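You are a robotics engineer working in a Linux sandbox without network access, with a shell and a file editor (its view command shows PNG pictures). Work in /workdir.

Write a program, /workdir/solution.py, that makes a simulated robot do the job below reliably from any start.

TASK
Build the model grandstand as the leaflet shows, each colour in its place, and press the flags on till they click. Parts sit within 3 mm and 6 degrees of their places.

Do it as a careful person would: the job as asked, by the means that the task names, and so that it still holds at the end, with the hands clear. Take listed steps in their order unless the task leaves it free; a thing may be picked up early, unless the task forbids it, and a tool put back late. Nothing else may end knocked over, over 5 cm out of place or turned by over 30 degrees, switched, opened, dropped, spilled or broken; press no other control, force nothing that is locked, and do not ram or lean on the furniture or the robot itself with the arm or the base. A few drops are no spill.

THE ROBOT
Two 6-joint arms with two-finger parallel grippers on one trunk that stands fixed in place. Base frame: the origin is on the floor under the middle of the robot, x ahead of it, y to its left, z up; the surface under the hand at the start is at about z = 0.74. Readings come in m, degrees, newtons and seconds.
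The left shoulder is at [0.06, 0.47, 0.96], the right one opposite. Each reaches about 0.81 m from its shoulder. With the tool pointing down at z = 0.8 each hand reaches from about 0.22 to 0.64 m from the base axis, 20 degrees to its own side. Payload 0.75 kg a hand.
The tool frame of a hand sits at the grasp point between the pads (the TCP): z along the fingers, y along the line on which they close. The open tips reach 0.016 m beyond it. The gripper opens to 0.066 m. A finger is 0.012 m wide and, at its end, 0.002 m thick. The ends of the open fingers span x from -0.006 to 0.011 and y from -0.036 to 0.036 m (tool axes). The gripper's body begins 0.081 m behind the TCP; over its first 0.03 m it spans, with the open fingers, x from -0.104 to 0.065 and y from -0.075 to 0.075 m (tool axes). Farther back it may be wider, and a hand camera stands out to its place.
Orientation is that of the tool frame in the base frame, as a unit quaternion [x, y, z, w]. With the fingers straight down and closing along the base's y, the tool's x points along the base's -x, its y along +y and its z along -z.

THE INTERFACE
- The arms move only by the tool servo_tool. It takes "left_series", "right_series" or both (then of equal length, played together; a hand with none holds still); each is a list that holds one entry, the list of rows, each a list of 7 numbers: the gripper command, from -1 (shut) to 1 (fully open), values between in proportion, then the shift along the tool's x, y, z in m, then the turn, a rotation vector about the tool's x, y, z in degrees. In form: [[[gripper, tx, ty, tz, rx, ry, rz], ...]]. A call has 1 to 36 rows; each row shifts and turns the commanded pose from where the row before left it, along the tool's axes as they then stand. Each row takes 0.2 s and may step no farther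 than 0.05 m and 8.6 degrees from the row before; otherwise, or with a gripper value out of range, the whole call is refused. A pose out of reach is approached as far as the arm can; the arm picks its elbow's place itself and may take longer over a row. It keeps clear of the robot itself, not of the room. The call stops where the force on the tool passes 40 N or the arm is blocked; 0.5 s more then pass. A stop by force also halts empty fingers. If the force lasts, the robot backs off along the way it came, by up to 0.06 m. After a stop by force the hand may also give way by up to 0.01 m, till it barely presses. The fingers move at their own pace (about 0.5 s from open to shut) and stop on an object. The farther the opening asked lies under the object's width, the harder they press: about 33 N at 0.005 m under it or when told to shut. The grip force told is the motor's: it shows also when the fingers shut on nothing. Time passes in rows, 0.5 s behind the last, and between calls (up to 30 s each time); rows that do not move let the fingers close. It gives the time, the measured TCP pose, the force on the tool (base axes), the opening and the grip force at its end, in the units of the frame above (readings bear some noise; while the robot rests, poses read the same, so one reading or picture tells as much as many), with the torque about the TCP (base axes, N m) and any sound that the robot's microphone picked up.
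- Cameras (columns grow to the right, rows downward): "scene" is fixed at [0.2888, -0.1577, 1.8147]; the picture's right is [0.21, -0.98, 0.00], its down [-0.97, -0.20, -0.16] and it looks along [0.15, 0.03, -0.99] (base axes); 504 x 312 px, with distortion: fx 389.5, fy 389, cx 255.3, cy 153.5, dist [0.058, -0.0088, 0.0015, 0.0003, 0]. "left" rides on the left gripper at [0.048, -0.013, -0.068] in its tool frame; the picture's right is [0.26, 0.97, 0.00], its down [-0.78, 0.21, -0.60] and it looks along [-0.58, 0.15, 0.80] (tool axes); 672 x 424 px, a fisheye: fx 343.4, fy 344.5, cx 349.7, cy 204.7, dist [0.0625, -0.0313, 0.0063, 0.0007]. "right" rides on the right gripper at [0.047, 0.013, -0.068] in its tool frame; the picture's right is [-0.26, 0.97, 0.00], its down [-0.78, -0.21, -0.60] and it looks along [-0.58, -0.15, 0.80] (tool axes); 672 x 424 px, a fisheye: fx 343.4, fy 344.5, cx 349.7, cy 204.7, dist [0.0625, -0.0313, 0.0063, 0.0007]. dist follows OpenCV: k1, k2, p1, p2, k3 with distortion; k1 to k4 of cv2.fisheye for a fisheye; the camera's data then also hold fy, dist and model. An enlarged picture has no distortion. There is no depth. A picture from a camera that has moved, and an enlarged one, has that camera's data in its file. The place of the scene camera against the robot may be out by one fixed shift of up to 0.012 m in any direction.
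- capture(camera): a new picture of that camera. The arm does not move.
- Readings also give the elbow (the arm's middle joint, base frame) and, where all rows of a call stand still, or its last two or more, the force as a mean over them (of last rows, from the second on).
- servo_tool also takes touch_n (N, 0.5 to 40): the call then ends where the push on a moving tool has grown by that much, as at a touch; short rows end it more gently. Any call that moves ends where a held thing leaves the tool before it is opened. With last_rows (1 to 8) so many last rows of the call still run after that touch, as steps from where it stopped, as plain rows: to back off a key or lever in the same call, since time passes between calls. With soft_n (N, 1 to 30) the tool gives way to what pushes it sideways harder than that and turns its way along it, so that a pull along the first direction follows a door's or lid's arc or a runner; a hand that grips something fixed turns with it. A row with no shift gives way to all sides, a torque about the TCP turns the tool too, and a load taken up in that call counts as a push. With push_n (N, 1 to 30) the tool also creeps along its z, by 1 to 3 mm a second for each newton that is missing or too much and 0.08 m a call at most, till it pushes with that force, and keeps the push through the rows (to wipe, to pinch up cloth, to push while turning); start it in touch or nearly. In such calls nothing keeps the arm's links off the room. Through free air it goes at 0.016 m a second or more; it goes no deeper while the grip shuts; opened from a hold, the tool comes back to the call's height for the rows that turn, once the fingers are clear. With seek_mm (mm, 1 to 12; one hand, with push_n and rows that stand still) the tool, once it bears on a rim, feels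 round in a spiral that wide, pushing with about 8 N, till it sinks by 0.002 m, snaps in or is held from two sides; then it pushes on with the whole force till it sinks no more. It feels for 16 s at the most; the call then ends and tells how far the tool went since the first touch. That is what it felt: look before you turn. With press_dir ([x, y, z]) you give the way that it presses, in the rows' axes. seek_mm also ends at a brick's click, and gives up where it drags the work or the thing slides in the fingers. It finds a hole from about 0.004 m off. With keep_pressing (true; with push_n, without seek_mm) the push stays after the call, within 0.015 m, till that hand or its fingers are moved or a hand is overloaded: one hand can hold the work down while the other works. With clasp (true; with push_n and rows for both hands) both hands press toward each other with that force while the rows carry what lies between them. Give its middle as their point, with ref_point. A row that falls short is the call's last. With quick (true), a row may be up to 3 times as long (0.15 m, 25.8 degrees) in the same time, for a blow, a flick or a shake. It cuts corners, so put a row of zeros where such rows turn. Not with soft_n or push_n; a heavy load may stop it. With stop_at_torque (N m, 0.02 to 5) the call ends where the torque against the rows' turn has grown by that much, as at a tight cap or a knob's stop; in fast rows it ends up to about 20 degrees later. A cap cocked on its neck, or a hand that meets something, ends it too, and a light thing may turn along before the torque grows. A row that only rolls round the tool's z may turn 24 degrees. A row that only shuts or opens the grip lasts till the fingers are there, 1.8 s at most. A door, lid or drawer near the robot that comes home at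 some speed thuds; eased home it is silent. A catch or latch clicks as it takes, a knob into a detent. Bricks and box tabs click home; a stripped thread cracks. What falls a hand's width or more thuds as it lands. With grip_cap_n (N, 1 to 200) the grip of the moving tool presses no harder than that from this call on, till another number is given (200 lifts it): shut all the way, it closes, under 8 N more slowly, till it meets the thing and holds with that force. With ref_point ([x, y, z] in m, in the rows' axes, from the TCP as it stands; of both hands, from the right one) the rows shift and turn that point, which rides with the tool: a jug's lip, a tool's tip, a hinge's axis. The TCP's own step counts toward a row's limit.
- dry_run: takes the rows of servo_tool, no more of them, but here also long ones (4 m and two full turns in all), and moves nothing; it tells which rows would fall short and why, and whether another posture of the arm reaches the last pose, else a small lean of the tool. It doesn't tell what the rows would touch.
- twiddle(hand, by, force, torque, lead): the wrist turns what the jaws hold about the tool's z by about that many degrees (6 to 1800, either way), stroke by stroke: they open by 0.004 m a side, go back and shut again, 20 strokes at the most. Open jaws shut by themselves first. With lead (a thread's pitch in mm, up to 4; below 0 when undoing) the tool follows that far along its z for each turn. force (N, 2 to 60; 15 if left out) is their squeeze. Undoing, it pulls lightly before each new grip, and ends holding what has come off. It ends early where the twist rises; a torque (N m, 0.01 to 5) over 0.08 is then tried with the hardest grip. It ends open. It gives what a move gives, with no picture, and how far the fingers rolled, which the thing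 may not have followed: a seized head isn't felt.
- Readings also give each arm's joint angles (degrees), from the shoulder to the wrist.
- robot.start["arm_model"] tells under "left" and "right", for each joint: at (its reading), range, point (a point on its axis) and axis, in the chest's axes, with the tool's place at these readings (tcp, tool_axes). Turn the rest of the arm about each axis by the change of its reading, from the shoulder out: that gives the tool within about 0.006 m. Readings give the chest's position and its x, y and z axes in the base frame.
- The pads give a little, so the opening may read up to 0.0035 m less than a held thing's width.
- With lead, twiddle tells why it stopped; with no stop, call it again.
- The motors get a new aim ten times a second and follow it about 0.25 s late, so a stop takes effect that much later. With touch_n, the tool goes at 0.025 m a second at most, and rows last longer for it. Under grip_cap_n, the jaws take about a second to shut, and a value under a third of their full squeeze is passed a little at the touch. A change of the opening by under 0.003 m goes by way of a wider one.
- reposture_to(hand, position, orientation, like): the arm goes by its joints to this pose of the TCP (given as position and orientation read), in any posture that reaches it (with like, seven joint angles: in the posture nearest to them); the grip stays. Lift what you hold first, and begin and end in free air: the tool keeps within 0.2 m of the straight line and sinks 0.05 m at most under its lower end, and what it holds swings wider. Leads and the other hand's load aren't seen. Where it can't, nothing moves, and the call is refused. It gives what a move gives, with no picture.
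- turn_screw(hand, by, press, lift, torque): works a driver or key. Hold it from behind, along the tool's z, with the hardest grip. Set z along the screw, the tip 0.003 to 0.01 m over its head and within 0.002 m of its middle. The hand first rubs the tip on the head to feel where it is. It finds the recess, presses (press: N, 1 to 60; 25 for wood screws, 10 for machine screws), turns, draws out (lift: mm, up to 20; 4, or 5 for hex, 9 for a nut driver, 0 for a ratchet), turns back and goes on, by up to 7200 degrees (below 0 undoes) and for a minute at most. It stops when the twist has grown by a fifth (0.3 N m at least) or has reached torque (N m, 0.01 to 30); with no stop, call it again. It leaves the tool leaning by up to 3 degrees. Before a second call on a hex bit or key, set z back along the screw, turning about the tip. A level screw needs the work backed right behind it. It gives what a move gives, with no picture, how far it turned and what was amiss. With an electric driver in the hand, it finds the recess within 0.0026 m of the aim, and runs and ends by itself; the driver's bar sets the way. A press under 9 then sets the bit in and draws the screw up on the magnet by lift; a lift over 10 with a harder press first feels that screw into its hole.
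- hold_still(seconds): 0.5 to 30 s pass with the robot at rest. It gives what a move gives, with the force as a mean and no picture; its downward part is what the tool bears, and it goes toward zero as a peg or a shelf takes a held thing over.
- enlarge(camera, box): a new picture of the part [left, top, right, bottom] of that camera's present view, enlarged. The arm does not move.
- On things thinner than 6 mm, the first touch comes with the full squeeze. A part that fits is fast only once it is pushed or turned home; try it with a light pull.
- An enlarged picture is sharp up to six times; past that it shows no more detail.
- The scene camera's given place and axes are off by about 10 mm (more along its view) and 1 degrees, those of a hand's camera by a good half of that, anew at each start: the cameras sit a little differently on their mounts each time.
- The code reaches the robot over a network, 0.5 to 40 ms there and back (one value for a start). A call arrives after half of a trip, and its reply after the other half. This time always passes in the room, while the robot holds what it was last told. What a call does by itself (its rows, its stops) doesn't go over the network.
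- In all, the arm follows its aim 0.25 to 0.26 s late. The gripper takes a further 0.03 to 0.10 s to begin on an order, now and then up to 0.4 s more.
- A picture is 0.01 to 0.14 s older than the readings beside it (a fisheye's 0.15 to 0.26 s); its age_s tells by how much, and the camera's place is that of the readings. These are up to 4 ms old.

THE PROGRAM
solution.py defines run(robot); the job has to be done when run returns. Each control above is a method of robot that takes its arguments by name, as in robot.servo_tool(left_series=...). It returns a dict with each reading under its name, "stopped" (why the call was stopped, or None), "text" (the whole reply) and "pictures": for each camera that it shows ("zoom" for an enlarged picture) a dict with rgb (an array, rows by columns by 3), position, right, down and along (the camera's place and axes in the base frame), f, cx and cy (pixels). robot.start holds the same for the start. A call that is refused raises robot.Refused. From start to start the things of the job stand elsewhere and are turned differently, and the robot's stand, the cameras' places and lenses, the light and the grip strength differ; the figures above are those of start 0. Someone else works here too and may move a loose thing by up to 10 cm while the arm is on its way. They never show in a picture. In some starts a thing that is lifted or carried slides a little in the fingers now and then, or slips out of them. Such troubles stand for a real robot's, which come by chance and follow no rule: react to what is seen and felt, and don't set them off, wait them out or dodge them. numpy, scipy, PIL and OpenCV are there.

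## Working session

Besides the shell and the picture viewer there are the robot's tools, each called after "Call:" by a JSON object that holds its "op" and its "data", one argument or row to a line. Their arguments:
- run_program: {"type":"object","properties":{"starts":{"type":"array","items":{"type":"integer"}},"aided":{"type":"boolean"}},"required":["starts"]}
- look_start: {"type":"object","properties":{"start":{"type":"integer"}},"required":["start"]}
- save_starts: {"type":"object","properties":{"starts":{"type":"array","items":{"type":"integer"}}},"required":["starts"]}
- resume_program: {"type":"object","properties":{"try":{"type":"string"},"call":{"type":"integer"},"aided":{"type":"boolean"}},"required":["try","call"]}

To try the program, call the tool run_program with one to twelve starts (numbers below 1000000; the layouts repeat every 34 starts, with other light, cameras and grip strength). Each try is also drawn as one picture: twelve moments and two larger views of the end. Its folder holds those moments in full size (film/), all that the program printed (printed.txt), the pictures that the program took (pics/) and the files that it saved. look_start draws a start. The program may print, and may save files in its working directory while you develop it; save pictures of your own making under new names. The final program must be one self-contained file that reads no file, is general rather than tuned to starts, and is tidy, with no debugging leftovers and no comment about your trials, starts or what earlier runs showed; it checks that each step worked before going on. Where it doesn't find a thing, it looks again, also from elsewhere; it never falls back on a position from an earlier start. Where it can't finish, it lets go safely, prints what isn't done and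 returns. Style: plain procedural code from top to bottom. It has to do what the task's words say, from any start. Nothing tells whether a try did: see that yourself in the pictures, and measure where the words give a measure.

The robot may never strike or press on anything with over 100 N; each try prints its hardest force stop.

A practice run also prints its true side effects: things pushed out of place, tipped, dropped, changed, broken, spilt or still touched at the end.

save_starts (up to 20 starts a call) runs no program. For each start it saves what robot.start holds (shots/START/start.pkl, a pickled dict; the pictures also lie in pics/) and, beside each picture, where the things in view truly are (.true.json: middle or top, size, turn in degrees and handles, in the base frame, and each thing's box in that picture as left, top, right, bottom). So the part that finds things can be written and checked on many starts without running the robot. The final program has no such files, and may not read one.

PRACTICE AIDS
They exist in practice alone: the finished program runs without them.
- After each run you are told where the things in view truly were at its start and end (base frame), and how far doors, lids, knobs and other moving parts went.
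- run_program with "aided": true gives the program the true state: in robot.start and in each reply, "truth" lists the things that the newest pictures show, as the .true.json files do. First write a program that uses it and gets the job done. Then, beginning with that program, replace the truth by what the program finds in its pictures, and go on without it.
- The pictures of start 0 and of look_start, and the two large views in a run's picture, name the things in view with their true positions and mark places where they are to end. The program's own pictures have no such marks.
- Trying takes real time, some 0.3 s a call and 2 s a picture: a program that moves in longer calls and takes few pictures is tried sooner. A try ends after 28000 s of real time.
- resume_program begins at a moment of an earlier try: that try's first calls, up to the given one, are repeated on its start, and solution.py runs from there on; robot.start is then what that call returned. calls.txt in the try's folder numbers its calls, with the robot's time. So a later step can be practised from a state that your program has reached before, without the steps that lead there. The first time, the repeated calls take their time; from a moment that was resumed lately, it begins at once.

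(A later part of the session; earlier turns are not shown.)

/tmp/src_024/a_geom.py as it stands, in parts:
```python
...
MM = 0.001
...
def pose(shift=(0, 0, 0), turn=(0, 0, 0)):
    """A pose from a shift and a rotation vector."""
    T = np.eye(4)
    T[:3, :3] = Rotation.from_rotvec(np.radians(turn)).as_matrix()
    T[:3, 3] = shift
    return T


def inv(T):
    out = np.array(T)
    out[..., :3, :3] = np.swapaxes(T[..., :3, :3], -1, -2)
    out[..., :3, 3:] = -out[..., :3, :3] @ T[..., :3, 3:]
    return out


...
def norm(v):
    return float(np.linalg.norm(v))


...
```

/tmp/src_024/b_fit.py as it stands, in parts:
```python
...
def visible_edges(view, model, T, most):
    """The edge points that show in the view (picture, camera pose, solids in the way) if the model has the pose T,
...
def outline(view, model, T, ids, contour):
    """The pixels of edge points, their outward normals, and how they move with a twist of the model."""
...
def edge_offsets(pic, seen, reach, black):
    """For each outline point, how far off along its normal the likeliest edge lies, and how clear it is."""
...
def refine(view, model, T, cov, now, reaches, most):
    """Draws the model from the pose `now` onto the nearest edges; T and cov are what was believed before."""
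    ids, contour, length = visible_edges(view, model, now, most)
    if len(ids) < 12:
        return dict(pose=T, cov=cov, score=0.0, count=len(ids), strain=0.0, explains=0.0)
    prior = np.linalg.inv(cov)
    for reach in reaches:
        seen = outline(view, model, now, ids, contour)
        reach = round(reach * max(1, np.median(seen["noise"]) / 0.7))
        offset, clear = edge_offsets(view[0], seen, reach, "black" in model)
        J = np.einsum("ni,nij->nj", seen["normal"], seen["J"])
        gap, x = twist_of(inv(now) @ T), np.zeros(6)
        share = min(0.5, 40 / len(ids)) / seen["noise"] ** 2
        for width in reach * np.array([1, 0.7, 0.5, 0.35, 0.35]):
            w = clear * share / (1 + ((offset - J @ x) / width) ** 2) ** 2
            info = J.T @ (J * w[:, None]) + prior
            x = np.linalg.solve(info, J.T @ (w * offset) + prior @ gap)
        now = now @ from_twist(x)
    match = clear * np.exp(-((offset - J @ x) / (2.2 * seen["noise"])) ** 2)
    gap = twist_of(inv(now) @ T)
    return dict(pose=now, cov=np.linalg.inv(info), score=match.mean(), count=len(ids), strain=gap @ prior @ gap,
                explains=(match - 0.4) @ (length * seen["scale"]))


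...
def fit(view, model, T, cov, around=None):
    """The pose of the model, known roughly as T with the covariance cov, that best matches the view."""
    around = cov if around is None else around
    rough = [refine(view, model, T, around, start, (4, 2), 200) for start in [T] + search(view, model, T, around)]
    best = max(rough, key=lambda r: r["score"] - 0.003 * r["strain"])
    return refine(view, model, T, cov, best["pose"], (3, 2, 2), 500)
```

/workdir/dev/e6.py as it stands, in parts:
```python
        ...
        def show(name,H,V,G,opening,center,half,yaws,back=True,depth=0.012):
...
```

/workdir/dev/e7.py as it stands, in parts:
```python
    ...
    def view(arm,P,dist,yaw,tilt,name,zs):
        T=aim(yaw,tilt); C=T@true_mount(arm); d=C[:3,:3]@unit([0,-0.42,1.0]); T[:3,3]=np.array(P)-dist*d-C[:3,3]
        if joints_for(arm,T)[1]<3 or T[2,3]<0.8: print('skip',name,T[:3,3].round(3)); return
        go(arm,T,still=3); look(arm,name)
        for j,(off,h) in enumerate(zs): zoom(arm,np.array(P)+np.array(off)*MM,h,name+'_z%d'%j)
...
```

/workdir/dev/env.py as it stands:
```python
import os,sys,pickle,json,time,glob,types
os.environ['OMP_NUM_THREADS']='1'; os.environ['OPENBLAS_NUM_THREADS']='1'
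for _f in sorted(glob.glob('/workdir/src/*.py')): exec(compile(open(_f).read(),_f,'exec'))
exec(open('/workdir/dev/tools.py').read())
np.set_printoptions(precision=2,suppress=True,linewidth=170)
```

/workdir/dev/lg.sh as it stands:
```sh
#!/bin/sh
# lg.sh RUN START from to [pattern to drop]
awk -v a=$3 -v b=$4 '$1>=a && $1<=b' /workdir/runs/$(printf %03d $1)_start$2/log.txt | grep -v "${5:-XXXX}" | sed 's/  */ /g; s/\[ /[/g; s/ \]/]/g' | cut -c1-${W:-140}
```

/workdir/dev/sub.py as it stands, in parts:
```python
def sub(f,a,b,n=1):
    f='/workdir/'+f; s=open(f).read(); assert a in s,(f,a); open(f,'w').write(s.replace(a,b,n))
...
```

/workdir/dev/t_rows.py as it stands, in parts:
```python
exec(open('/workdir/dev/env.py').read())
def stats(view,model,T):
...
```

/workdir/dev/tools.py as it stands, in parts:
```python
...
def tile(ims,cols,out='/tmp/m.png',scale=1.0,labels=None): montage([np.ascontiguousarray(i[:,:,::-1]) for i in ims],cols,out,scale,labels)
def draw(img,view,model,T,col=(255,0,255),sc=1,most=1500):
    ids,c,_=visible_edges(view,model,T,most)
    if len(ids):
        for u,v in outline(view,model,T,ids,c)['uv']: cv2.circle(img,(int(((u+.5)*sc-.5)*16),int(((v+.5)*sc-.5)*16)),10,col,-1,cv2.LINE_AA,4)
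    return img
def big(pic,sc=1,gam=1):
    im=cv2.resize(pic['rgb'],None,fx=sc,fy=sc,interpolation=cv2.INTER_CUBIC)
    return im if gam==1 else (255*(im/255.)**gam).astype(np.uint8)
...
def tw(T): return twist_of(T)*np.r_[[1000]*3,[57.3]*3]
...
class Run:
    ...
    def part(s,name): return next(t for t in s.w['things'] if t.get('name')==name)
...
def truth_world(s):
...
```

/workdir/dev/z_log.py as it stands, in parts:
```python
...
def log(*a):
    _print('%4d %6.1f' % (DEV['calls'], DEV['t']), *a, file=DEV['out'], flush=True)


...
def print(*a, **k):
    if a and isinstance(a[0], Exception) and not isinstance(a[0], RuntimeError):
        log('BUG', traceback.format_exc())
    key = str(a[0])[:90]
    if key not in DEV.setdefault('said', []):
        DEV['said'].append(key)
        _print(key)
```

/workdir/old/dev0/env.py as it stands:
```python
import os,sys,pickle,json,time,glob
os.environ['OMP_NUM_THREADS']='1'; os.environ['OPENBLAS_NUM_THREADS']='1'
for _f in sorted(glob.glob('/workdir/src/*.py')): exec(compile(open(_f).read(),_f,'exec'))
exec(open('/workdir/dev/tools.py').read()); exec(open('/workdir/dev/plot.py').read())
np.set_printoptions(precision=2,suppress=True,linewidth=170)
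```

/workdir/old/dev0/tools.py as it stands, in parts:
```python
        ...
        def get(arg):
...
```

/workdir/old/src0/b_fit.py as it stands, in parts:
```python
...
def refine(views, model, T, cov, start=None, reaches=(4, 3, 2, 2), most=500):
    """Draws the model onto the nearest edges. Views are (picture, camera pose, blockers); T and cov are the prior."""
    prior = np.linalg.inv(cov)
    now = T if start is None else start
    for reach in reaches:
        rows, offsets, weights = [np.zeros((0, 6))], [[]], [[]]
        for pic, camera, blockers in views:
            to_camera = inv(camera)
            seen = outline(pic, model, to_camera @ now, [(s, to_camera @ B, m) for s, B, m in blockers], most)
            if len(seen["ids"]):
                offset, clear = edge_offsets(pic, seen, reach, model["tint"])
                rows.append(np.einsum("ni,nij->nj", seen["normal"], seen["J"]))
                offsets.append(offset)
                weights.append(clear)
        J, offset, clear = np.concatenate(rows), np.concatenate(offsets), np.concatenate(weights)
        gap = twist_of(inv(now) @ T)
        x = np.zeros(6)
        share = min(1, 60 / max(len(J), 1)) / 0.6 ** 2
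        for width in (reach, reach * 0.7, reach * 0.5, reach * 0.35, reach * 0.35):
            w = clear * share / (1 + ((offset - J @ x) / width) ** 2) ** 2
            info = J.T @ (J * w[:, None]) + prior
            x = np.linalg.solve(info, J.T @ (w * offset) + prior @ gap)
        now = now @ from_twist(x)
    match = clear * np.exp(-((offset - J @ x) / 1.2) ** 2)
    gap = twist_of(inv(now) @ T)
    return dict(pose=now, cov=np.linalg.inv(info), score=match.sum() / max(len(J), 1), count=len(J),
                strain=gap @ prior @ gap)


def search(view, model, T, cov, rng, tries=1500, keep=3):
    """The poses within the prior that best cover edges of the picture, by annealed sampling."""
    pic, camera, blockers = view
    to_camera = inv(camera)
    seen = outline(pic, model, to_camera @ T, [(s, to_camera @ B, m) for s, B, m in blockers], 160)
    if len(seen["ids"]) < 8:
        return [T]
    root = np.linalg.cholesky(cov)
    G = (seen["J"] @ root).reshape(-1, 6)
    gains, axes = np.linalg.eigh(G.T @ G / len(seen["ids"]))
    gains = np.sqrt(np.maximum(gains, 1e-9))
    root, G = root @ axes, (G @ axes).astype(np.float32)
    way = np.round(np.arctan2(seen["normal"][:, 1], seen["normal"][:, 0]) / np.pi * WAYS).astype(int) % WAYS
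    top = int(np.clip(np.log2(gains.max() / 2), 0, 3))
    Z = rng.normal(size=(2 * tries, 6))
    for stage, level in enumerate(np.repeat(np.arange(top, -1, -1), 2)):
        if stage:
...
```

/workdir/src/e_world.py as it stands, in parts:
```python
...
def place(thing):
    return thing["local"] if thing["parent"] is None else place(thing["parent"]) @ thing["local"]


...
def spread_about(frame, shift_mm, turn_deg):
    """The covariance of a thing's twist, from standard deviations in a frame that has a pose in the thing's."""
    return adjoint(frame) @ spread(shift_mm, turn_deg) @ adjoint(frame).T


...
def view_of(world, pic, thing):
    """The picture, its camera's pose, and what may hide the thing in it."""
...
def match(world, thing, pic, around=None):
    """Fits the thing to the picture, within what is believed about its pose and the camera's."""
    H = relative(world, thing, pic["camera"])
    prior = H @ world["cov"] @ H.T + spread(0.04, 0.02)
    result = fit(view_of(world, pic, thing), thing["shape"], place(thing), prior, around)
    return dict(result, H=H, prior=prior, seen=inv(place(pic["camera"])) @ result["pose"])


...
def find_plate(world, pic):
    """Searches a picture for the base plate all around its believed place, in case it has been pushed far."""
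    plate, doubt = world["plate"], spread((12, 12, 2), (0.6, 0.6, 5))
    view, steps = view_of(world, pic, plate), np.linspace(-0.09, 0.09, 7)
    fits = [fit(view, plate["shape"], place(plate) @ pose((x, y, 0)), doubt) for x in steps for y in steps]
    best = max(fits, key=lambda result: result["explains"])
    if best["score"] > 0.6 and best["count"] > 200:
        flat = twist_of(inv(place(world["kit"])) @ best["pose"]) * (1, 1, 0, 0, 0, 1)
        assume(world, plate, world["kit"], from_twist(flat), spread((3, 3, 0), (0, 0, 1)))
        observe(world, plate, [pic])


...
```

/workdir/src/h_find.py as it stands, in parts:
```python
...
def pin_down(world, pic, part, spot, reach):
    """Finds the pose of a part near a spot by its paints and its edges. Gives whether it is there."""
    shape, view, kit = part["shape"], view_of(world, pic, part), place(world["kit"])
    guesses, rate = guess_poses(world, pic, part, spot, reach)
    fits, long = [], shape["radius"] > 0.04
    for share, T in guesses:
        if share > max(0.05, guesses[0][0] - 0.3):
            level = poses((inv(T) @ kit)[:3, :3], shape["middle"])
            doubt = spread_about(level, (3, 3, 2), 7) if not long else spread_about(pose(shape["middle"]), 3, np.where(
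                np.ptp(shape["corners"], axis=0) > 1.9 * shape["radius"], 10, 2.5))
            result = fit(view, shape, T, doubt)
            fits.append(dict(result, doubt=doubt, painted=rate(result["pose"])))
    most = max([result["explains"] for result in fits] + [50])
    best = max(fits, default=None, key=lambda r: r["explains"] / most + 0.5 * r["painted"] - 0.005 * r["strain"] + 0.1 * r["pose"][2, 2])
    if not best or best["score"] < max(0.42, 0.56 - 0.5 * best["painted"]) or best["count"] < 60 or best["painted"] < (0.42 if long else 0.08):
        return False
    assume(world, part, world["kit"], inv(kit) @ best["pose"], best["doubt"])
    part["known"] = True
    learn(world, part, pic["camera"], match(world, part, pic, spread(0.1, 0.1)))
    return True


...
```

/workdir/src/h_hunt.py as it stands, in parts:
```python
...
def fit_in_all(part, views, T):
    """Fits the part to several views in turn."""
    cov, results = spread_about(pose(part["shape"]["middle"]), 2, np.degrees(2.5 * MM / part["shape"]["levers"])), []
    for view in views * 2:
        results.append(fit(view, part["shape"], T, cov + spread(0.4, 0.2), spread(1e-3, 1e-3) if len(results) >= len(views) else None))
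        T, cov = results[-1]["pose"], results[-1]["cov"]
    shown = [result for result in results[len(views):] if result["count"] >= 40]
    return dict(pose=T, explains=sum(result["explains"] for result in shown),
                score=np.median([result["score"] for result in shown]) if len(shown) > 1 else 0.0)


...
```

```bash
cd /workdir; grep "off wall" runs/026_start7/log.txt | sed 's/  */ /g' | cut -c1-100; W=160 dev/lg.sh 26 7 178 247 'kit \|base plate'
```

```text
 521 862.1 off wall [ 0.87 1.14 17.36 0.13 -0.4 -0.11]
 524 865.3 off wall [ 0.08 0.25 8.03 0.29 -0.24 -0.2 ]
 527 867.6 off wall [ 0.46 1.08 2.19 0.31 0.08 -0.06]
 530 869.8 off wall [ 0.59 1.41 0.07 0.07 0.13 -0.09]
 538 877.8 off wall [-0.02 -0.11 -0.13 -0.01 -1.96 -0.03]
 543 885.9 off wall [ 0.22 0.05 0.09 0. -2.06 -0.04]
 547 891.6 off wall [ 0.09 -0.06 -0.16 0.01 -2.02 -0.07]
 547 891.6 off wall [ 0.09 -0.06 -0.16 0.01 -2.02 -0.07]
 567 930.7 off wall [-2.53 -0.91 14.97 -0.09 0.2 -0.14]
 571 934.5 off wall [-0.2 -1.38 9.39 -1.4 -0.34 -0.29]
 574 937.9 off wall [ 0.06 -2.8 6.94 -2.82 -0.25 0.03]
 577 942.5 off wall [ 0.05 0.35 4.85 -0.4 0.56 -0.15]
 580 944.6 off wall [-0.15 0.37 -0.23 0. 0.23 -0.07]
 585 949.3 off wall [-0.39 0.16 -0.2 -0. 2.92 -0.04]
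 590 959.4 off wall [-0.35 -0.11 0.06 -0. 2.95 -0.03]
 594 964.4 off wall [-0.42 -0.06 0.04 -0.04 2.93 0.04]
 594 964.4 off wall [-0.42 -0.06 0.04 -0.04 2.93 0.04]
 615 1006.1 off wall [-2.09 -0.27 15.01 0.2 0.16 -0.08]
 619 1010.0 off wall [-0.21 -0.07 6.61 -0.25 -0.23 0.05]
 622 1012.3 off wall [ 0.27 -0.83 0.16 -0.07 0.73 0.02]
 629 1020.1 off wall [-0.39 0.09 -0.11 -0.01 3.19 0.02]
 634 1029.7 off wall [-0.36 0.33 -0.03 0.04 3.16 -0.01]
 638 1035.1 off wall [-0.26 0.38 0.17 0.08 3.11 -0.01]
 638 1035.1 off wall [-0.26 0.38 0.17 0.08 3.11 -0.01]
 659 1069.5 off wall [ 0.43 1.53 15.7 0.27 -0.31 0.05]
 663 1073.4 off wall [0.05 0.4 7.33 0.04 0.06 0.09]
 666 1075.8 off wall [ 0.08 -0.04 -0.27 -0.08 0.19 -0.07]
 671 1080.5 off wall [ 0.2 0.37 -0.26 -0.02 0.04 -0.05]
 178 280.2 fingers l 44.0 -> 43.7
 179 287.9 drive l 33 free miss [1.85 0.18 -0.46] 0.30 F [0.3 -1. 3.3] w 43.7
 180 287.9 fit 180 L red row score 0.38 n 500 strain 13.6 d [-3.49 2.14 2.69 0.71 -0.36 0.26] sd [0.23 0.67 0.6 0.22 0.55 0.1]
 180 287.9 fit 180 L red row score 0.44 n 500 strain 7.2 d [0.54 -2.94 -2.31 -0.69 -9.69 -0.12] sd [0.36 1.02 0.99 0.38 1.53 0.09]
 181 290.6 drive l 8 free miss [0.3 -1.59 -0.09] 0.98 F [-6.8 5.7 2.5] w 43.7
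 182 291.8 drive l 1 free miss [-0.03 -0.59 0.09] 0.28 F [2.3 -2.3 -2.9] w 43.7
 183 293.7 drive l 5 free miss [0.89 -0.72 2.78] 0.58 F [2.3 -1.4 10.6] w 43.4
 184 293.7 fit 184 L red row score 0.33 n 500 strain 4.2 d [2.5 -0.22 0.57 0.44 -1.35 -0.09] sd [0.16 0.28 0.26 0.18 0.75 0.09]
 185 295.0 drive l 1 free miss [0.98 -0.99 3.63] 0.61 F [0.6 -1.4 12.2] w 43.4
 186 296.1 drive l 1 free miss [1.08 -0.99 3.63] 0.61 F [-0.1 -0.6 14.2] w 43.4
 187 297.3 drive l 1 free miss [1.09 -1.01 3.64] 0.53 F [0.3 -0.6 15.6] w 43.2
 188 298.4 drive l 1 free miss [1.24 -0.87 3.59] 0.56 F [2.3 -3. 15.5] w 43.2
 189 299.5 drive l 1 free miss [1.28 -0.82 3.65] 0.29 F [-5.1 3.9 13.7] w 43.2
 190 300.6 drive l 1 free miss [1.4 -0.79 3.54] 0.49 F [2. -2.4 16.2] w 42.9
 191 301.8 drive l 1 free miss [1.29 -0.81 3.65] 0.38 F [-5.5 4.9 16.] w 43.2
 192 302.9 drive l 1 free miss [1.31 -0.83 3.57] 0.34 F [-4.5 3.6 17.9] w 42.9
 192 302.9 TROUBLE the fingers don't get to the red row
 193 304.0 drive l 1 CONTACT miss [-0. -0. 0.2] 0.00 F [-1. 0. 4.9] w 43.2
 194 306.2 drive l 6 free miss [0.18 0.3 -2.2] 0.48 F [2.2 -1.4 -5.7] w 43.7
 194 306.2 STEP red row
 194 306.2 PLAN red row left 13.1 pad [0.15 -14.4 9.02] w 24.0 tilt 1 az 43 rest [308. 26. 746. -0. 0. 30.] 
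 194 306.2 fingers l 44.0 -> 43.7
 195 311.9 drive l 8 free miss [-1.99 1.99 -5.29] 0.69 F [0.5 -1.5 3.1] w 43.7
 196 311.9 fit 196 L red row score 0.46 n 500 strain 4.2 d [1.42 1.67 0.68 0.1 -2.21 -0.] sd [0.18 0.3 0.68 0.34 0.66 0.08]
 196 311.9 fit 196 L red row score 0.39 n 482 strain 1.0 d [1.47 2.13 2.08 0.63 -2.5 0.03] sd [0.12 0.32 0.84 0.51 0.54 0.1]
 197 313.4 drive l 2 free miss [-1.87 0.48 -3.5] 0.64 F [-5.6 3.8 1.3] w 43.7
 198 314.6 drive l 1 free miss [-0.42 0.13 -0.07] 0.18 F [-1.6 0.4 0.7] w 43.7
 199 316.5 drive l 5 free miss [-1.79 0.99 -2.82] 0.52 F [0.6 0.2 3.1] w 43.7
 200 316.5 fit 200 L red row score 0.35 n 442 strain 4.6 d [-0.58 -0.59 -2.14 0.02 -0.29 -0.01] sd [0.15 0.26 0.45 0.25 0.63 0.07]
 201 317.8 drive l 1 free miss [1.22 -1.5 2.36] 0.51 F [2.9 -2.7 -6.1] w 43.7
 202 318.9 drive l 1 free miss [-1.53 1.92 -1.71] 0.37 F [0.9 -0.9 3.5] w 43.7
 203 320.1 drive l 1 free miss [0.58 1.68 0.82] 0.32 F [1.9 -0.3 -5.5] w 43.7
 204 321.2 drive l 1 free miss [0.24 -1.32 0.19] 0.45 F [-1.9 1.1 -0.4] w 43.7
 205 322.3 drive l 1 free miss [-0.07 -0.3 -0.02] 0.25 F [1. -0.5 -1.5] w 43.7
 206 323.2 fingers l 0.0 -> 22.9
 207 325.2 drive l 5 CONTACT miss [0.1 -0.55 0.64] 0.14 F [1.4 -0.8 -7.] w 22.9
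 208 325.2 fit 208 L red row score 0.32 n 439 strain 3.1 d [-0.43 -0.26 -0.93 -0.18 -1.59 0.32] sd [0.23 0.31 0.56 0.32 0.93 0.08]
 208 325.2 fit 208 L red row score 0.39 n 500 strain 1.2 d [0.74 1.68 2.48 0.96 -7.12 0.28] sd [0.17 0.28 0.53 0.34 0.61 0.06]
 209 325.2 fit 209 L red row score 0.33 n 439 strain 3.3 d [-0.44 0.32 -1.04 0.21 -1.59 0.31] sd [0.22 0.29 0.57 0.3 0.91 0.07]
 209 325.2 fit 209 L red row score 0.36 n 500 strain 1.5 d [1.41 -0.82 -1.73 -1.19 -7.4 0.13] sd [0.18 0.41 0.73 0.4 0.66 0.07]
 209 325.2 TROUBLE the red row has shifted in the fingers
 210 326.6 STEP red row
 210 326.6 PLAN red row left 5.7 pad [0.36 -14.11 10.01] w 24.0 tilt 1 az 170 rest [308. 26. 746. -0. 0. 30.] 
 212 337.1 drive l 38 free miss [0.65 0.26 -1.16] 0.11 F [-6.4 9.3 2.1] w 22.9
 213 337.1 fit 213 L red row score 0.35 n 430 strain 3.2 d [-0.68 -0.01 -1.22 -0.82 -1.21 0.1] sd [0.26 0.31 0.64 0.37 1.06 0.09]
 213 337.1 fit 213 L red row score 0.42 n 500 strain 1.0 d [1.27 -0.47 -2.01 -1.74 -7.33 0.07] sd [0.19 0.35 0.75 0.45 0.68 0.08]
 214 340.1 drive l 9 free miss [-0.98 0.47 -0.36] 0.19 F [-6.4 10.1 2.4] w 22.9
 215 340.1 fit 215 L red row score 0.41 n 500 strain 0.0 d [0.01 -0. -0. 0.01 -0.04 -0.01] sd [0.14 0.25 0.53 0.31 0.48 0.06]
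 215 340.1 fit 215 L red row score 0.41 n 500 strain 0.0 d [0.04 -0.03 0. -0.01 -0.11 -0.03] sd [0.19 0.36 0.77 0.45 0.69 0.08]
 216 342.1 drive l 4 CONTACT miss [-0.1 -0.8 2.63] 0.49 F [-5. 7.4 6.6] w 22.9
 217 343.2 drive l 1 CONTACT miss [0.1 0.1 0.] 0.00 F [2.3 -2.7 -1.4] w 22.9
 218 344.4 fingers l 32.0 -> 32.0
 219 346.3 drive l 5 free miss [-0.57 0.35 -0.68] 0.36 F [1. -2.3 -6.5] w 32.0
 219 346.3 STEP red row
 219 346.3 PLAN red row right 3.2 pad [0. -28.8 7.5] w 24.0 tilt 14 az 120 build 
 220 352.6 drive l 22 free miss [-0.74 -0.71 0.51] 0.21 F [5.5 -2.3 2.4] w 32.0
 221 353.5 fingers r 44.0 -> 43.7
 222 359.1 drive r 23 free miss [1.35 -1.02 -2.29] 0.50 F [-5.9 -8.9 3.1] w 43.7
 223 359.1 fit 223 R red row score 0.39 n 500 strain 4.4 d [-4.12 0.86 -0.02 -0.12 -0.02 0.07] sd [0.26 0.52 0.48 0.23 0.86 0.11]
 223 359.1 fit 223 R red row score 0.46 n 500 strain 8.4 d [-0.44 2.92 -2.17 0.57 -10.78 0.16] sd [0.33 1.01 0.97 0.37 1.39 0.08]
 224 361.9 drive r 8 free miss [0.5 0.57 -0.34] 0.27 F [6.6 11.1 -5.3] w 43.7
 225 363.9 drive r 5 free miss [1.27 1.4 3.74] 0.37 F [-5.3 -9.7 8.] w 43.9
 226 363.9 fit 226 R red row score 0.35 n 500 strain 5.6 d [-2.81 0.75 -2.21 -0.14 0.81 0.22] sd [0.23 0.45 0.45 0.23 0.83 0.11]
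 227 365.2 drive r 1 free miss [1.47 1.46 4.67] 0.51 F [-4. -8.5 11.6] w 43.7
 228 366.3 drive r 1 free miss [1.47 1.56 4.68] 0.49 F [-1.4 -4.3 13.1] w 43.7
 229 367.4 drive r 1 free miss [1.47 1.56 4.57] 0.49 F [0.7 -1.1 14.1] w 43.9
 230 368.6 drive r 1 free miss [1.47 1.56 4.57] 0.49 F [0.1 -1.3 13.9] w 43.7
 231 369.7 drive r 1 free miss [1.5 1.57 4.59] 0.62 F [-0.9 -2.8 15.1] w 43.9
 232 370.8 drive r 1 free miss [1.46 1.44 4.45] 0.49 F [-3.4 -7.8 14.3] w 43.9
 233 372.0 drive r 1 free miss [1.5 1.47 4.49] 0.62 F [-1.2 -3.3 14.8] w 43.9
 234 373.1 drive r 1 free miss [1.44 1.48 4.48] 0.38 F [-4.6 -9.6 13.6] w 43.7
 234 373.1 TROUBLE the fingers don't get to the red row
 235 374.2 drive r 1 CONTACT miss [-0.24 0.18 0.17] 0.31 F [-1.2 -2.8 0.9] w 43.7
 236 376.4 drive r 6 free miss [-2.1 0.3 -3.21] 0.66 F [4.7 9.4 -6.2] w 43.7
 236 376.4 STEP red row
 236 376.4 PLAN red row right 4.7 pad [0. 43.2 6.5] w 24.0 tilt 18 az 86 build 
 237 377.7 fingers r 32.0 -> 31.7
 238 380.0 drive r 7 free miss [-1.41 -1.24 -6.94] 1.02 F [-4. -9.8 3.9] w 31.7
 239 380.0 fit 239 R red row score 0.21 n 361 strain 0.3 d [-0.12 -0.07 -0.08 -0.02 0.31 0.02] sd [0.14 0.39 0.49 0.24 0.69 0.09]
 239 380.0 fit 239 R red row score 0.39 n 341 strain 5.6 d [0.12 -2.53 -6.64 -1.73 -1.18 -0.34] sd [0.38 0.62 1.35 0.72 0.96 0.26]
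 239 380.0 TROUBLE the red row is no longer where it was
 239 380.0 STEP red row
 240 386.5 drive r 26 free miss [-0.38 1.52 -0.55] 0.59 F [6.5 2.9 1.4] w 31.7
 240 386.5 hunting red row [304.6 27.37 753.34]
 241 390.2 drive l 13 free miss [2.08 -0.03 -3.26] 0.33 F [-5.8 5.1 -0.6] w 32.0
 242 391.2 fingers l 66.0 -> 65.8
 245 395.1 drive l 12 free miss [-1.78 -0.47 -0.56] 0.48 F [-1.5 13.5 -2.5] w 65.8
 245 395.1 fingers l 66.0 -> 65.8
 247 395.1 HUNT red row True [-161.71 52.69 -18.83 5.82 1.45 -149.89]
 247 395.1 PLAN red row right 4.7 pad [0. -43.2 6.5] w 24.0 tilt 4 az 28 build 
```

```bash
cd /workdir; W=160 dev/lg.sh 26 11 198 262 'kit \|base plate\|frame score'; grep "pin.*row" runs/026_start11/log.txt
```

```text
 198 312.1 drive l 6 free miss [1.21 -0.55 -0.21] 0.21 F [-5. 3.3 5.] w 43.9
 199 312.1 fit 199 L white row score 0.75 n 354 strain 2.8 d [-0.44 -0.02 -1.02 0.22 -0.51 0.02] sd [0.07 0.07 0.22 0.34 0.22 0.07]
 200 313.4 drive l 1 free miss [-0.46 -0.45 0.06] 0.23 F [4.5 -1.6 -2.] w 43.9
 201 314.9 fingers l 0.0 -> 23.0
 202 316.8 drive l 5 CONTACT miss [-1.09 0.46 0.25] 0.42 F [5.7 -3.8 -6.4] w 23.0
 203 316.8 fit 203 L white row score 0.71 n 500 strain 0.3 d [-0.12 0.21 0.35 0.06 -0.04 0.11] sd [0.08 0.07 0.24 0.18 0.28 0.04]
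 203 316.8 PLAN white row left 4.0 pad [0.13 13.77 8.79] w 24.0 tilt 30 az -91 build 
 204 321.6 drive l 18 free miss [-1.66 0.99 0.6] 0.35 F [-15. 16.2 0.] w 23.0
 205 326.1 drive r 16 free miss [-0.67 -1.57 -5.47] 0.75 F [-3.7 -7.7 1.7] w 65.8
 205 326.1 fingers r 66.0 -> 65.8
 207 326.1 fit 206 L white row score 0.72 n 500 strain 0.0 d [-0.01 -0.02 -0.04 0.02 -0.02 0.] sd [0.07 0.07 0.2 0.15 0.26 0.04]
 207 326.1 fit 207 R white row score 0.81 n 500 strain 0.8 d [0.05 0.13 0.1 -0.05 -0.12 -0.02] sd [0.2 0.06 0.1 0.06 0.25 0.08]
 208 328.7 drive l 6 free miss [0.06 0.04 -0.31] 0.41 F [0.3 -0.3 2.6] w 23.0
 209 330.9 drive l 6 free miss [-0.93 -1.39 2.4] 0.34 F [-14. 14.5 1.7] w 23.0
 211 330.9 fit 210 L white row score 0.70 n 500 strain 0.1 d [-0.01 -0.01 -0.02 0. 0.01 0.01] sd [0.05 0.05 0.1 0.07 0.18 0.03]
 211 330.9 fit 211 R white row score 0.85 n 500 strain 0.5 d [0.03 0.07 0.01 0.01 -0.02 -0.02] sd [0.15 0.05 0.09 0.05 0.2 0.08]
 211 330.9 off white row [-1.07 -1.33 13.12 -0.24 -0.13 -0.22]
 212 332.7 drive l 3 free miss [1.19 0.33 1.23] 0.35 F [-10. 9. 1.7] w 23.0
 213 335.1 drive l 7 CONTACT miss [-0.61 0.6 -1.28] 0.36 F [3.3 -3.6 1.8] w 23.0
 215 335.1 fit 214 L white row score 0.72 n 500 strain 0.0 d [-0.02 -0. -0.04 0.06 0.12 0.01] sd [0.08 0.07 0.22 0.17 0.28 0.05]
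 215 335.1 fit 215 R white row score 0.84 n 500 strain 0.6 d [0.14 0.04 0.06 -0.04 0.02 -0.01] sd [0.16 0.05 0.1 0.06 0.27 0.08]
 215 335.1 off white row [-0.65 0.43 1.38 -0.05 -0.21 0.1]
 216 336.9 drive l 2 CONTACT miss [-0.34 0.13 2.67] 0.08 F [-13.4 12.9 2.6] w 23.0
 218 336.9 fit 217 L white row score 0.73 n 500 strain 0.0 d [-0.02 -0. -0.08 0.02 0.01 0.] sd [0.08 0.07 0.22 0.17 0.28 0.05]
 218 336.9 fit 218 R white row score 0.85 n 500 strain 0.5 d [0.04 0.04 0.08 -0.04 -0.17 0.] sd [0.15 0.05 0.09 0.06 0.26 0.08]
 218 336.9 off white row [-0.49 0.16 0.39 -0.03 -0.32 0.01]
 219 338.4 drive l 1 CONTACT miss [0.41 -0.3 0.3] 0.15 F [3.2 -4.8 -0.3] w 23.0
 220 339.8 fingers l 40.0 -> 39.8
 221 342.0 drive l 6 free miss [-1.21 1.26 -5.36] 0.22 F [16.1 -15.6 -4.2] w 40.1
 223 342.0 fit 222 L white row score 0.27 n 500 strain 10.5 d [-2.35 0.63 1.03 2.72 -1.76 -0.08] sd [0.28 0.17 0.65 0.57 0.83 0.11]
 223 342.0 fit 223 R white row score 0.43 n 500 strain 6.8 d [-1.37 0.5 -0.95 0.31 -3.08 -0.47] sd [0.49 0.11 0.3 0.27 0.52 0.42]
 223 342.0 fit 222 L white row score 0.70 n 500 strain 7.1 d [-7.17 1.04 3.34 0.82 -5.5 0.04] sd [0.1 0.07 0.26 0.25 0.29 0.08]
 223 342.0 fit 223 R white row score 0.80 n 500 strain 1.1 d [0.14 0.09 0.22 -0.19 -0.07 0.04] sd [0.15 0.05 0.11 0.07 0.29 0.08]
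 223 342.0 fit 223 R white row score 0.82 n 500 strain 6.8 d [-6.73 1.15 3.49 0.64 -6.37 0.02] sd [0.25 0.06 0.16 0.14 0.53 0.18]
 223 342.0 fit 222 L white row score 0.69 n 500 strain 2.5 d [-0.37 -0.09 0.11 0.03 0.61 0.04] sd [0.08 0.06 0.13 0.1 0.26 0.05]
 223 342.0 off white row [-4.4 2.55 4.64 0.45 -6.14 0.36]
 224 347.1 drive l 16 free miss [0.57 0.23 -1.96] 0.57 F [11.3 -5.6 -6.8] w 40.1
 225 348.5 fingers l 66.0 -> 66.0
 226 352.9 drive r 16 free miss [-0.6 -0.22 -0.1] 0.47 F [-9.3 -2.7 0.2] w 65.8
 226 352.9 fingers r 66.0 -> 65.8
 228 352.9 fit 227 L white row score 0.59 n 500 strain 22.7 d [-3.2 -1.28 1.44 -0.48 -4.84 0.08] sd [0.22 0.64 0.51 0.17 0.68 0.07]
 228 352.9 fit 228 R white row score 0.39 n 500 strain 1.4 d [0.16 -0.65 -0.46 -0.15 0.17 -0.09] sd [0.15 0.2 0.18 0.1 0.57 0.05]
 228 352.9 fit 227 L white row score 0.74 n 500 strain 4.4 d [-3.94 1.77 3.94 0.21 -6.2 0.37] sd [0.19 0.55 0.43 0.16 0.56 0.06]
 228 352.9 fit 228 R white row score 0.84 n 500 strain 3.4 d [-0.33 0.86 0.68 0.22 0.35 0.01] sd [0.08 0.16 0.14 0.07 0.33 0.04]
 228 352.9 fit 228 R white row score 0.84 n 500 strain 5.5 d [-4.34 2.79 4.45 0.49 -5.64 0.4] sd [0.11 0.37 0.31 0.13 0.43 0.05]
 228 352.9 fit 227 L white row score 0.75 n 500 strain 0.6 d [-0.01 -0.17 0.16 -0.06 -0. 0.02] sd [0.09 0.16 0.13 0.07 0.33 0.04]
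 228 352.9 off white row [-4.37 2.62 4.58 0.43 -5.64 0.41]
 229 358.5 drive l 18 free miss [-1.25 -1.11 -0.86] 0.23 F [0.9 -1.6 -4.9] w 66.0
 229 358.5 fingers l 66.0 -> 66.0
 230 363.3 drive r 18 free miss [0.53 0.42 3.19] 0.47 F [-5.5 -2.6 1.] w 65.8
 230 363.3 fingers r 66.0 -> 65.8
 232 363.3 fit 231 L white row score 0.65 n 500 strain 33.9 d [-3.15 1.6 3.37 -0.09 -5.52 -0.05] sd [0.34 0.25 0.33 0.16 0.77 0.14]
 232 363.3 fit 232 R white row score 0.65 n 500 strain 17.4 d [-1.15 1.16 1.33 0.53 -0.2 0.49] sd [0.14 0.14 0.13 0.06 0.33 0.06]
 232 363.3 fit 231 L white row score 0.79 n 500 strain 5.3 d [-3.92 2.43 4.36 0.31 -7.19 0.34] sd [0.3 0.2 0.28 0.14 0.77 0.11]
 232 363.3 fit 232 R white row score 0.64 n 500 strain 1.7 d [-0.32 0.32 0.12 0.1 0.73 0.08] sd [0.13 0.13 0.12 0.06 0.32 0.05]
 232 363.3 fit 232 R white row score 0.67 n 500 strain 5.6 d [-4.63 3.14 3.96 0.56 -5.87 0.34] sd [0.25 0.29 0.25 0.12 0.36 0.11]
 232 363.3 fit 231 L white row score 0.78 n 500 strain 3.0 d [0.36 -0.55 0.55 -0.13 -0.2 0.12] sd [0.14 0.11 0.14 0.07 0.33 0.06]
 232 363.3 off white row [-4.29 2.59 4.49 0.4 -6.06 0.44]
 232 363.3 off white row [-4.29 2.59 4.49 0.4 -6.06 0.44]
 232 363.3 NOT CONFIRMED white row
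 232 363.3 TROUBLE the white row doesn't sit right
 232 363.3 STEP white row
 233 368.9 drive l 19 free miss [0.22 0.47 1.55] 0.41 F [6.9 -2.4 2.] w 66.0
 234 375.3 drive r 27 free miss [-0.16 0.59 1.3] 0.61 F [7.5 2.4 2.7] w 65.8
 234 375.3 hunting white row [465.65 -67.15 810.78]
 235 379.1 drive r 13 free miss [-0.43 -1.54 -3.47] 0.45 F [-8.3 -5.4 -1.1] w 65.8
 235 379.1 fingers r 66.0 -> 65.8
 238 382.7 drive r 11 free miss [-0.58 0.29 1.18] 0.75 F [-19.4 0.1 -0.4] w 65.8
 238 382.7 fingers r 66.0 -> 65.8
 240 382.7 HUNT white row True [-4.07 2.59 37.52 0.47 -6.86 0.31]
 240 382.7 PLAN white row right 4.4 pad [0. -28.8 9.] w 24.0 tilt 6 az 4 build 
 241 387.3 fingers r 40.0 -> 39.8
 242 392.5 drive r 21 free miss [-0.86 2.31 0.82] 0.39 F [0.2 0.7 2.8] w 39.8
 243 392.5 fit 243 R white row score 0.84 n 348 strain 0.6 d [-0.31 -0.07 -0.24 -0.16 1.04 0.14] sd [0.14 0.15 0.49 0.28 0.54 0.07]
 244 393.9 drive r 1 free miss [-0.44 -0.11 0.35] 0.20 F [-10.5 -10. -0.8] w 39.8
 245 395.9 drive r 5 free miss [-0.37 0.3 -0.26] 0.12 F [-0.1 -0.7 3.5] w 39.8
 246 395.9 fit 246 R white row score 0.86 n 348 strain 0.5 d [-0.05 0.07 0.17 0.05 -0.1 -0.01] sd [0.08 0.09 0.25 0.15 0.29 0.04]
 247 397.1 fingers r 0.0 -> 23.0
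 248 399.0 drive r 5 CONTACT miss [-0.62 -0.05 -2.75] 0.24 F [1.9 2.2 -6.] w 23.0
 249 399.0 fit 249 R white row score 0.81 n 341 strain 0.2 d [0.08 -0.15 0.42 0.04 0.05 -0.17] sd [0.1 0.11 0.3 0.18 0.37 0.05]
 249 399.0 PLAN white row right 1.4 pad [-0. -28.47 9.05] w 24.0 tilt 5 az 6 build 
 250 401.5 drive r 6 free miss [-0.73 0.98 -0.12] 0.24 F [-6.5 -7.6 0.5] w 23.0
 251 407.6 drive l 24 free miss [-4.44 -2.86 1.01] 0.70 F [-2.9 9.9 2.4] w 66.0
 251 407.6 fingers l 66.0 -> 66.0
 253 407.6 fit 252 R white row score 0.84 n 341 strain 0.0 d [0. -0.04 -0.03 -0.02 -0.04 -0.01] sd [0.09 0.1 0.26 0.16 0.32 0.05]
 253 407.6 fit 253 L white row score 0.64 n 500 strain 2.5 d [0.08 0. -0.36 -0.18 0.41 -0.01] sd [0.19 0.08 0.09 0.06 0.27 0.07]
 254 410.2 drive r 6 free miss [0.67 -0.5 0.37] 0.32 F [2.3 1.5 3.9] w 23.0
 255 412.4 drive r 6 free miss [-0.48 -0.86 0.17] 0.26 F [-11.3 -10. 1.8] w 23.0
 257 412.4 fit 256 R white row score 0.82 n 341 strain 0.1 d [-0.01 0.02 0.02 0. -0.02 0.01] sd [0.06 0.06 0.11 0.07 0.21 0.03]
 257 412.4 fit 257 L white row score 0.68 n 500 strain 7.1 d [0.16 0.19 0.34 0.11 -0.08 -0.03] sd [0.15 0.06 0.07 0.05 0.21 0.06]
 257 412.4 off white row [-0.25 -0.95 11.07 0.13 -0.14 -0.26]
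 258 415.2 drive r 7 CONTACT miss [0.29 -0.45 0.69] 0.13 F [3. 2.8 3.] w 23.0
 260 415.2 fit 259 R white row score 0.86 n 342 strain 0.0 d [-0.01 -0.01 -0.02 0. -0.02 0.02] sd [0.09 0.1 0.27 0.17 0.35 0.05]
 260 415.2 fit 260 L white row score 0.68 n 500 strain 1.0 d [0.11 0.08 0.2 0.09 -0.28 -0.] sd [0.16 0.06 0.07 0.05 0.29 0.07]
 260 415.2 off white row [0.12 -0.05 3.66 0.19 -0.48 0.12]
 261 417.2 drive r 3 CONTACT miss [-0.07 0.72 2.38] 0.13 F [-11.6 -10.5 2.9] w 23.0
  40   67.5 pin 40 red row True [-115.  349.   -8.] [-116.77  349.74  -18.03   -0.03    1.03    0.65]
  41   67.5 pin 41 white row True [-158.  277.   -8.] [-158.97  280.96  -17.52   -0.15    1.     -0.01]
  42   67.5 pin 42 blue row True [-50. 282.  -8.] [-50.15 280.88 -18.41   0.12  -4.28  -0.05]
```

```bash
cd /workdir; python - <<'EOF'
import re,glob,collections,numpy as np
D=collections.defaultdict(list)
for f in glob.glob('runs/02[346]_start*/log.txt'):
    best={}
    for l in open(f):
        m=re.match(r'\s*(\d+)\s+\S+\s+fit (\d+) ([LR]) (.*) score (\S+) n (\d+)',l)
        if m and int(m[6])>=30 and int(m[1])>75:
            k=(int(m[2]),m[4]); best[k]=max(best.get(k,0),float(m[5]))
    for (i,n),v in best.items(): D[n.split()[-1] if 'row' not in n else n].append(v)
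for k,v in D.items(): print('%-10s'%k,len(v),np.round(np.percentile(v,[1,2,5,10,25,50,75]),2))
EOF
```

```text
kit        6200 [0.48 0.55 0.61 0.65 0.71 0.78 0.86]
frame      1016 [0.39 0.45 0.58 0.63 0.69 0.76 0.8 ]
red row    591 [0.26 0.33 0.39 0.45 0.65 0.73 0.78]
white row  489 [0.41 0.51 0.64 0.69 0.76 0.82 0.85]
blue row   526 [0.5  0.55 0.6  0.64 0.69 0.75 0.79]
figure     1004 [0.38 0.49 0.55 0.61 0.65 0.7  0.75]
wall       414 [0.6  0.61 0.65 0.68 0.74 0.81 0.87]
board      645 [0.62 0.65 0.69 0.74 0.81 0.86 0.91]
post       1793 [0.54 0.57 0.62 0.65 0.71 0.76 0.83]
roof       378 [0.52 0.57 0.63 0.67 0.74 0.8  0.86]
flag       352 [0.43 0.47 0.61 0.67 0.75 0.81 0.86]
plate      3046 [0.35 0.38 0.45 0.56 0.68 0.8  0.91]
```

```bash
cd /workdir; cp -r src /tmp/src_026; python - <<'EOF'
exec(open('/workdir/dev/sub.py').read())
f='src/b_fit.py'
sub(f,'''    ids, contour, length = visible_edges(view, model, now, most)
    if len(ids) < 12:
        return dict(pose=T, cov=cov, score=0.0, count=len(ids), strain=0.0, explains=0.0)''','''    ids, contour, _ = visible_edges(view, model, now, most)
    if len(ids) < 12:
        return dict(pose=T, cov=cov, score=0.0, count=len(ids), strain=0.0)''')
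sub(f,'''strain=gap @ prior @ gap,
                explains=(match - 0.4) @ (length * seen["scale"]))
''','''strain=gap @ prior @ gap)


def explained(view, model, T):
    """How long the edges of the picture are that the model explains at the pose T, less its own that don't show.
    Each edge of the picture counts only once, and those of a rare direction count most."""
    ids, contour, length = visible_edges(view, model, T, 500)
    if len(ids) < 12:
        return 0.0
    seen = outline(view, model, T, ids, contour)
    offset, clear = edge_offsets(view[0], seen, 2, False)
    match, length = clear * np.exp(-(offset / (2.2 * seen["noise"])) ** 2), length * seen["scale"]
    normal, span = seen["normal"], 2 * np.median(length)
    at = seen["uv"] + offset[:, None] * normal
    across, along = (np.einsum("ijk,ik->ij", at[:, None] - at, way) for way in (normal, normal[:, ::-1] * (1, -1)))
    parallel = (normal @ normal.T) ** 8
    rivals = (parallel * np.exp(-across ** 2) * np.clip(1 - np.abs(along) / span, 0, 1)) @ (match * length) / span
    return (match / np.maximum(rivals, 1) - 0.5 * (1 - match)) @ (length / (0.15 + parallel @ length / length.sum()))
''')
sub('src/e_world.py','best = max(fits, key=lambda result: result["explains"])','best = max(fits, key=lambda result: explained(view, plate["shape"], result["pose"]))')
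sub('src/h_find.py','''            doubt = spread_about(level, (3, 3, 2), 7) if not long else spread_about(pose(shape["middle"]), 3, np.where(
                np.ptp(shape["corners"], axis=0) > 1.9 * shape["radius"], 10, 2.5))
            result = fit(view, shape, T, doubt)
            fits.append(dict(result, doubt=doubt, painted=rate(result["pose"])))''','''            doubt = spread_about(pose(shape["middle"]), 3 + 5 * slim, 2.5 + 7.5 * slim) if long else spread_about(level, (3, 3, 2), 7)
            result = fit(view, shape, T, doubt)
            fits.append(dict(result, doubt=doubt, painted=rate(result["pose"]), explains=explained(view, shape, result["pose"])))''')
sub('src/h_find.py','''fits, long = [], shape["radius"] > 0.04''','''fits, long, slim = [], shape["radius"] > 0.04, np.ptp(shape["corners"], axis=0) > 1.9 * shape["radius"]''')
sub('src/h_hunt.py','''explains=sum(result["explains"] for result in shown),''','''explains=sum(explained(view, part["shape"], T) for view in views),''')
EOF
grep -n "explains" src/*.py | cut -c1-150
cat > dev/t_pin.py <<'EOF'
exec(open('/workdir/dev/env.py').read())
if len(sys.argv)>2:
    for _f in sorted(glob.glob(sys.argv[2]+'/*.py')): exec(compile(open(_f).read(),_f,'exec'))
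for run,s in eval(sys.argv[1]):
    R=Run(run,s); w=R.w; TW=truth_world(s); out=[]; first=[o for o in R.obs if o.get('step')][0]
    for o in R.obs:
        if o.get('pin') and o['index']<=first['index']:
            p=R.part(o['pin']); k=[p is q for q in w['parts']].index(True); R.at(o); was=p['local'].copy()
            res=''
            for rep in range(2):
                pic=R.pic(o['index']); p['known']=False
                ok=pin_down(w,pic,p,o['spot'],12*MM)
                true=TW['parts'][k]['local'] if k<16 else was
                d=tw(inv(true@pose(p['shape']['middle']))@p['local']@pose(p['shape']['middle']))
                if k==16: d[5]=(d[5]+90)%180-90
                res+='-' if not ok else '.' if norm(d[:3])<6 and norm(d[3:])<20 else '[%d,%d]'%(norm(d[:3]),norm(d[3:]))
            out.append('%d%s%s%s'%(o['index'],o['pin'].split()[0][:3]+o['pin'].split()[-1][:2],'' if o['ok'] else '!',res))
    print(s,' '.join(out),flush=True)
EOF
(python dev/t_pin.py "[(26,s) for s in (1,8,10,12,15,16,18)]" > /tmp/a.txt 2>&1 &  python dev/t_pin.py "[(26,19)]+[(24,s) for s in (0,3,4,6,13,14)]" > /tmp/b.txt 2>&1; wait); cat /tmp/a.txt /tmp/b.txt
```

```text
src/b_fit.py:125:    """How long the edges of the picture are that the model explains at the pose T, less its own that don't show.
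src/h_find.py:194:            fits.append(dict(result, doubt=doubt, painted=rate(result["pose"]), explains=explained(view, shape, result["pose"])))
src/h_find.py:195:    most = max([result["explains"] for result in fits] + [50])
src/h_find.py:196:    best = max(fits, default=None, key=lambda r: r["explains"] / most + 0.5 * r["painted"] - 0.005 * r["strain"] + 0.1 * r["pose"][2
src/h_hunt.py:20:    """How well each of many poses of the part explains the paints in the pictures and, with some weight, their edges.
src/h_hunt.py:105:    return dict(pose=T, explains=sum(explained(view, part["shape"], T) for view in views),
src/h_hunt.py:110:    """The pose of the part, its last one or one near a centre, that explains the pictures best, with how well
src/h_hunt.py:115:    most = max([result["explains"] for result in fits] + [50])
src/h_hunt.py:116:    best = np.argmax([result["explains"] / most for result in fits] + painted)
1 32redro.. 33whiro.. 34bluro.. 35leffl!-- 36leffl!-- 37leffl!-- 38leffl!-- 39rigfl!-- 40rigfl!-- 41rigfl!-- 42rigfl!-- 43yelfi.. 44grefi.. 45orafi.. 48rooro.. 49leffl!-- 50leffl!-- 51leffl!-- 52rigfl!-- 53rigfl!-- 54rigfl!-- 57leffl!-- 58leffl!-- 59leffl.. 60rigfl!-- 61rigfl!-- 64rigfl..
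8 32redro.. 33whiro.. 34yelfi.. 35grefi.. 36orafi.. 39rooro.. 40bluro.. 45leffl.. 46rigfl..
10 32whiro.. 33leffl.. 34yelfi.. 35grefi.. 36orafi.. 39rooro.. 40redro.. 41bluro.. 42rigfl!-- 45rigfl..
12 34leffl.. 35rigfl.. 36yelfi.. 37grefi.. 38orafi.. 41rooro.. 42redro.. 43whiro.. 44bluro..
15 32whiro.. 33leffl.. 34rigfl.. 35yelfi.. 36grefi.. 39rooro.. 40redro.. 41bluro.. 46orafi[321,169][321,169]
16 32redro.. 33whiro.. 34leffl.. 35rigfl!-- 36grefi.. 37orafi.. 40rooro.. 41bluro.. 44rigfl!-- 45rigfl.. 46yelfi..
18 32redro.. 33whiro.. 34leffl!-- 35leffl!-- 36leffl!-- 37leffl.. 38rigfl!-- 39rigfl!-- 40rigfl!-- 41rigfl!-- 42yelfi.. 43grefi.. 44orafi.. 47rooro.. 48bluro.. 49rigfl!-- 50rigfl!-- 51rigfl!-- 56rigfl..
19 32whiro.. 33leffl!-- 34leffl!-- 35leffl.. 36rigfl!-- 37rigfl!-- 38rigfl!-- 39rigfl!-- 40yelfi.. 41grefi.. 42orafi.. 45rooro.. 46redro.. 47bluro.. 48rigfl!-- 49rigfl!-- 50rigfl!-- 51rigfl!-- 54rigfl..
0 32redro.. 33whiro.. 34yelfi.. 35grefi.. 36orafi.. 39rooro.. 40bluro.. 43leffl.. 52rigfl..
3 32whiro[2,21][2,21] 33yelfi.. 34grefi.. 35orafi.. 38rooro.. 39redro.. 40bluro.. 43leffl.. 54rigfl!-- 67rigfl!--
4 32redro.. 33whiro.. 34yelfi.. 35grefi[574,126][574,126] 38rooro.. 39bluro.. 42leffl.. 47rigfl.. 50orafi[170,132][170,132]
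6 32leffl.. 33yelfi.. 34grefi.. 35orafi.. 38rooro.. 39redro.. 40whiro.. 41bluro.. 54rigfl!-- 55rigfl!-- 58rigfl!-- 59rigfl!--
13 32whiro.. 33yelfi.. 34grefi.. 37rooro.. 38redro.. 39bluro.. 42leffl.. 45rigfl.. 56orafi!-- 67orafi[1,137][1,137]
14 32redro!-- 33whiro.. 34yelfi.. 37rooro.. 38bluro.. 41leffl.. 42grefi.. 45orafi-- 48redro.. 51rigfl..
```

```bash
cd /workdir; python dev/t_pin.py "[(24,s) for s in (3,4,13,14)]" /tmp/src_026 & cat > /tmp/t.py <<'EOF'
exec(open('/workdir/dev/env.py').read())
ims=[]
for run,s,i in [(24,3,32),(24,13,67),(24,14,45),(24,4,50),(26,1,35),(26,1,49)]:
    R=Run(run,s); w=R.w; o=[o for o in R.obs if o.get('pin') and o['index']==i][0]; p=R.part(o['pin']); R.at(o); was=p['local'].copy()
    pic=R.pic(i); p['known']=False; ok=pin_down(w,pic,p,o['spot'],12*MM); view=view_of(w,pic,p)
    im=big(pic).copy()
    if ok: draw(im,view,p['shape'],place(p),most=300)
    ims.append(im); print(s,i,ok,tw(p['local']),tw(was))
tile(ims,3,scale=0.75)
EOF
python /tmp/t.py > /tmp/b.txt; wait; cat /tmp/b.txt
```

```text
3 32whiro[2,21][2,21] 33yelfi.. 34grefi.. 35orafi.. 38rooro.. 39redro.. 40bluro.. 43leffl.. 54rigfl!-- 67rigfl!--
4 32redro.. 33whiro.. 34yelfi.. 35grefi[574,126][574,126] 38rooro.. 39bluro.. 42leffl.. 47rigfl.. 50orafi[170,132][170,132]
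13 32whiro.. 33yelfi.. 34grefi.. 37rooro.. 38redro.. 39bluro.. 42leffl.. 45rigfl.. 56orafi!-- 67orafi[1,137][1,137]
14 32redro!-- 33whiro.. 34yelfi.. 37rooro.. 38bluro.. 41leffl.. 42grefi.. 45orafi-- 48redro.. 51rigfl..
3 32 True [-198.55  328.94  -21.41  -32.99   -0.31  176.4 ] [-198.49  329.48  -21.87  -33.11   -0.38  176.36]
13 67 True [ 142.81 -323.74  -16.94  -48.29   92.91  -95.02] [ 142.81 -323.75  -16.94  -48.29   92.88  -95.02]
14 45 False [  0.    0.  -17.7   0.    0.    0. ] [ 139.96 -384.81  -22.35  -20.71    3.03 -144.82]
4 50 True [-169.15   47.07  -16.74   -1.88    1.27  133.05] [-169.09   46.98  -16.64   -1.87    1.27  132.94]
1 35 False [  0.    0.  -17.7   0.    0.    0. ] [  0.    0.  -17.7   0.    0.    0. ]
1 49 False [  0.    0.  -17.7   0.    0.    0. ] [  0.    0.  -17.7   0.    0.    0. ]
```

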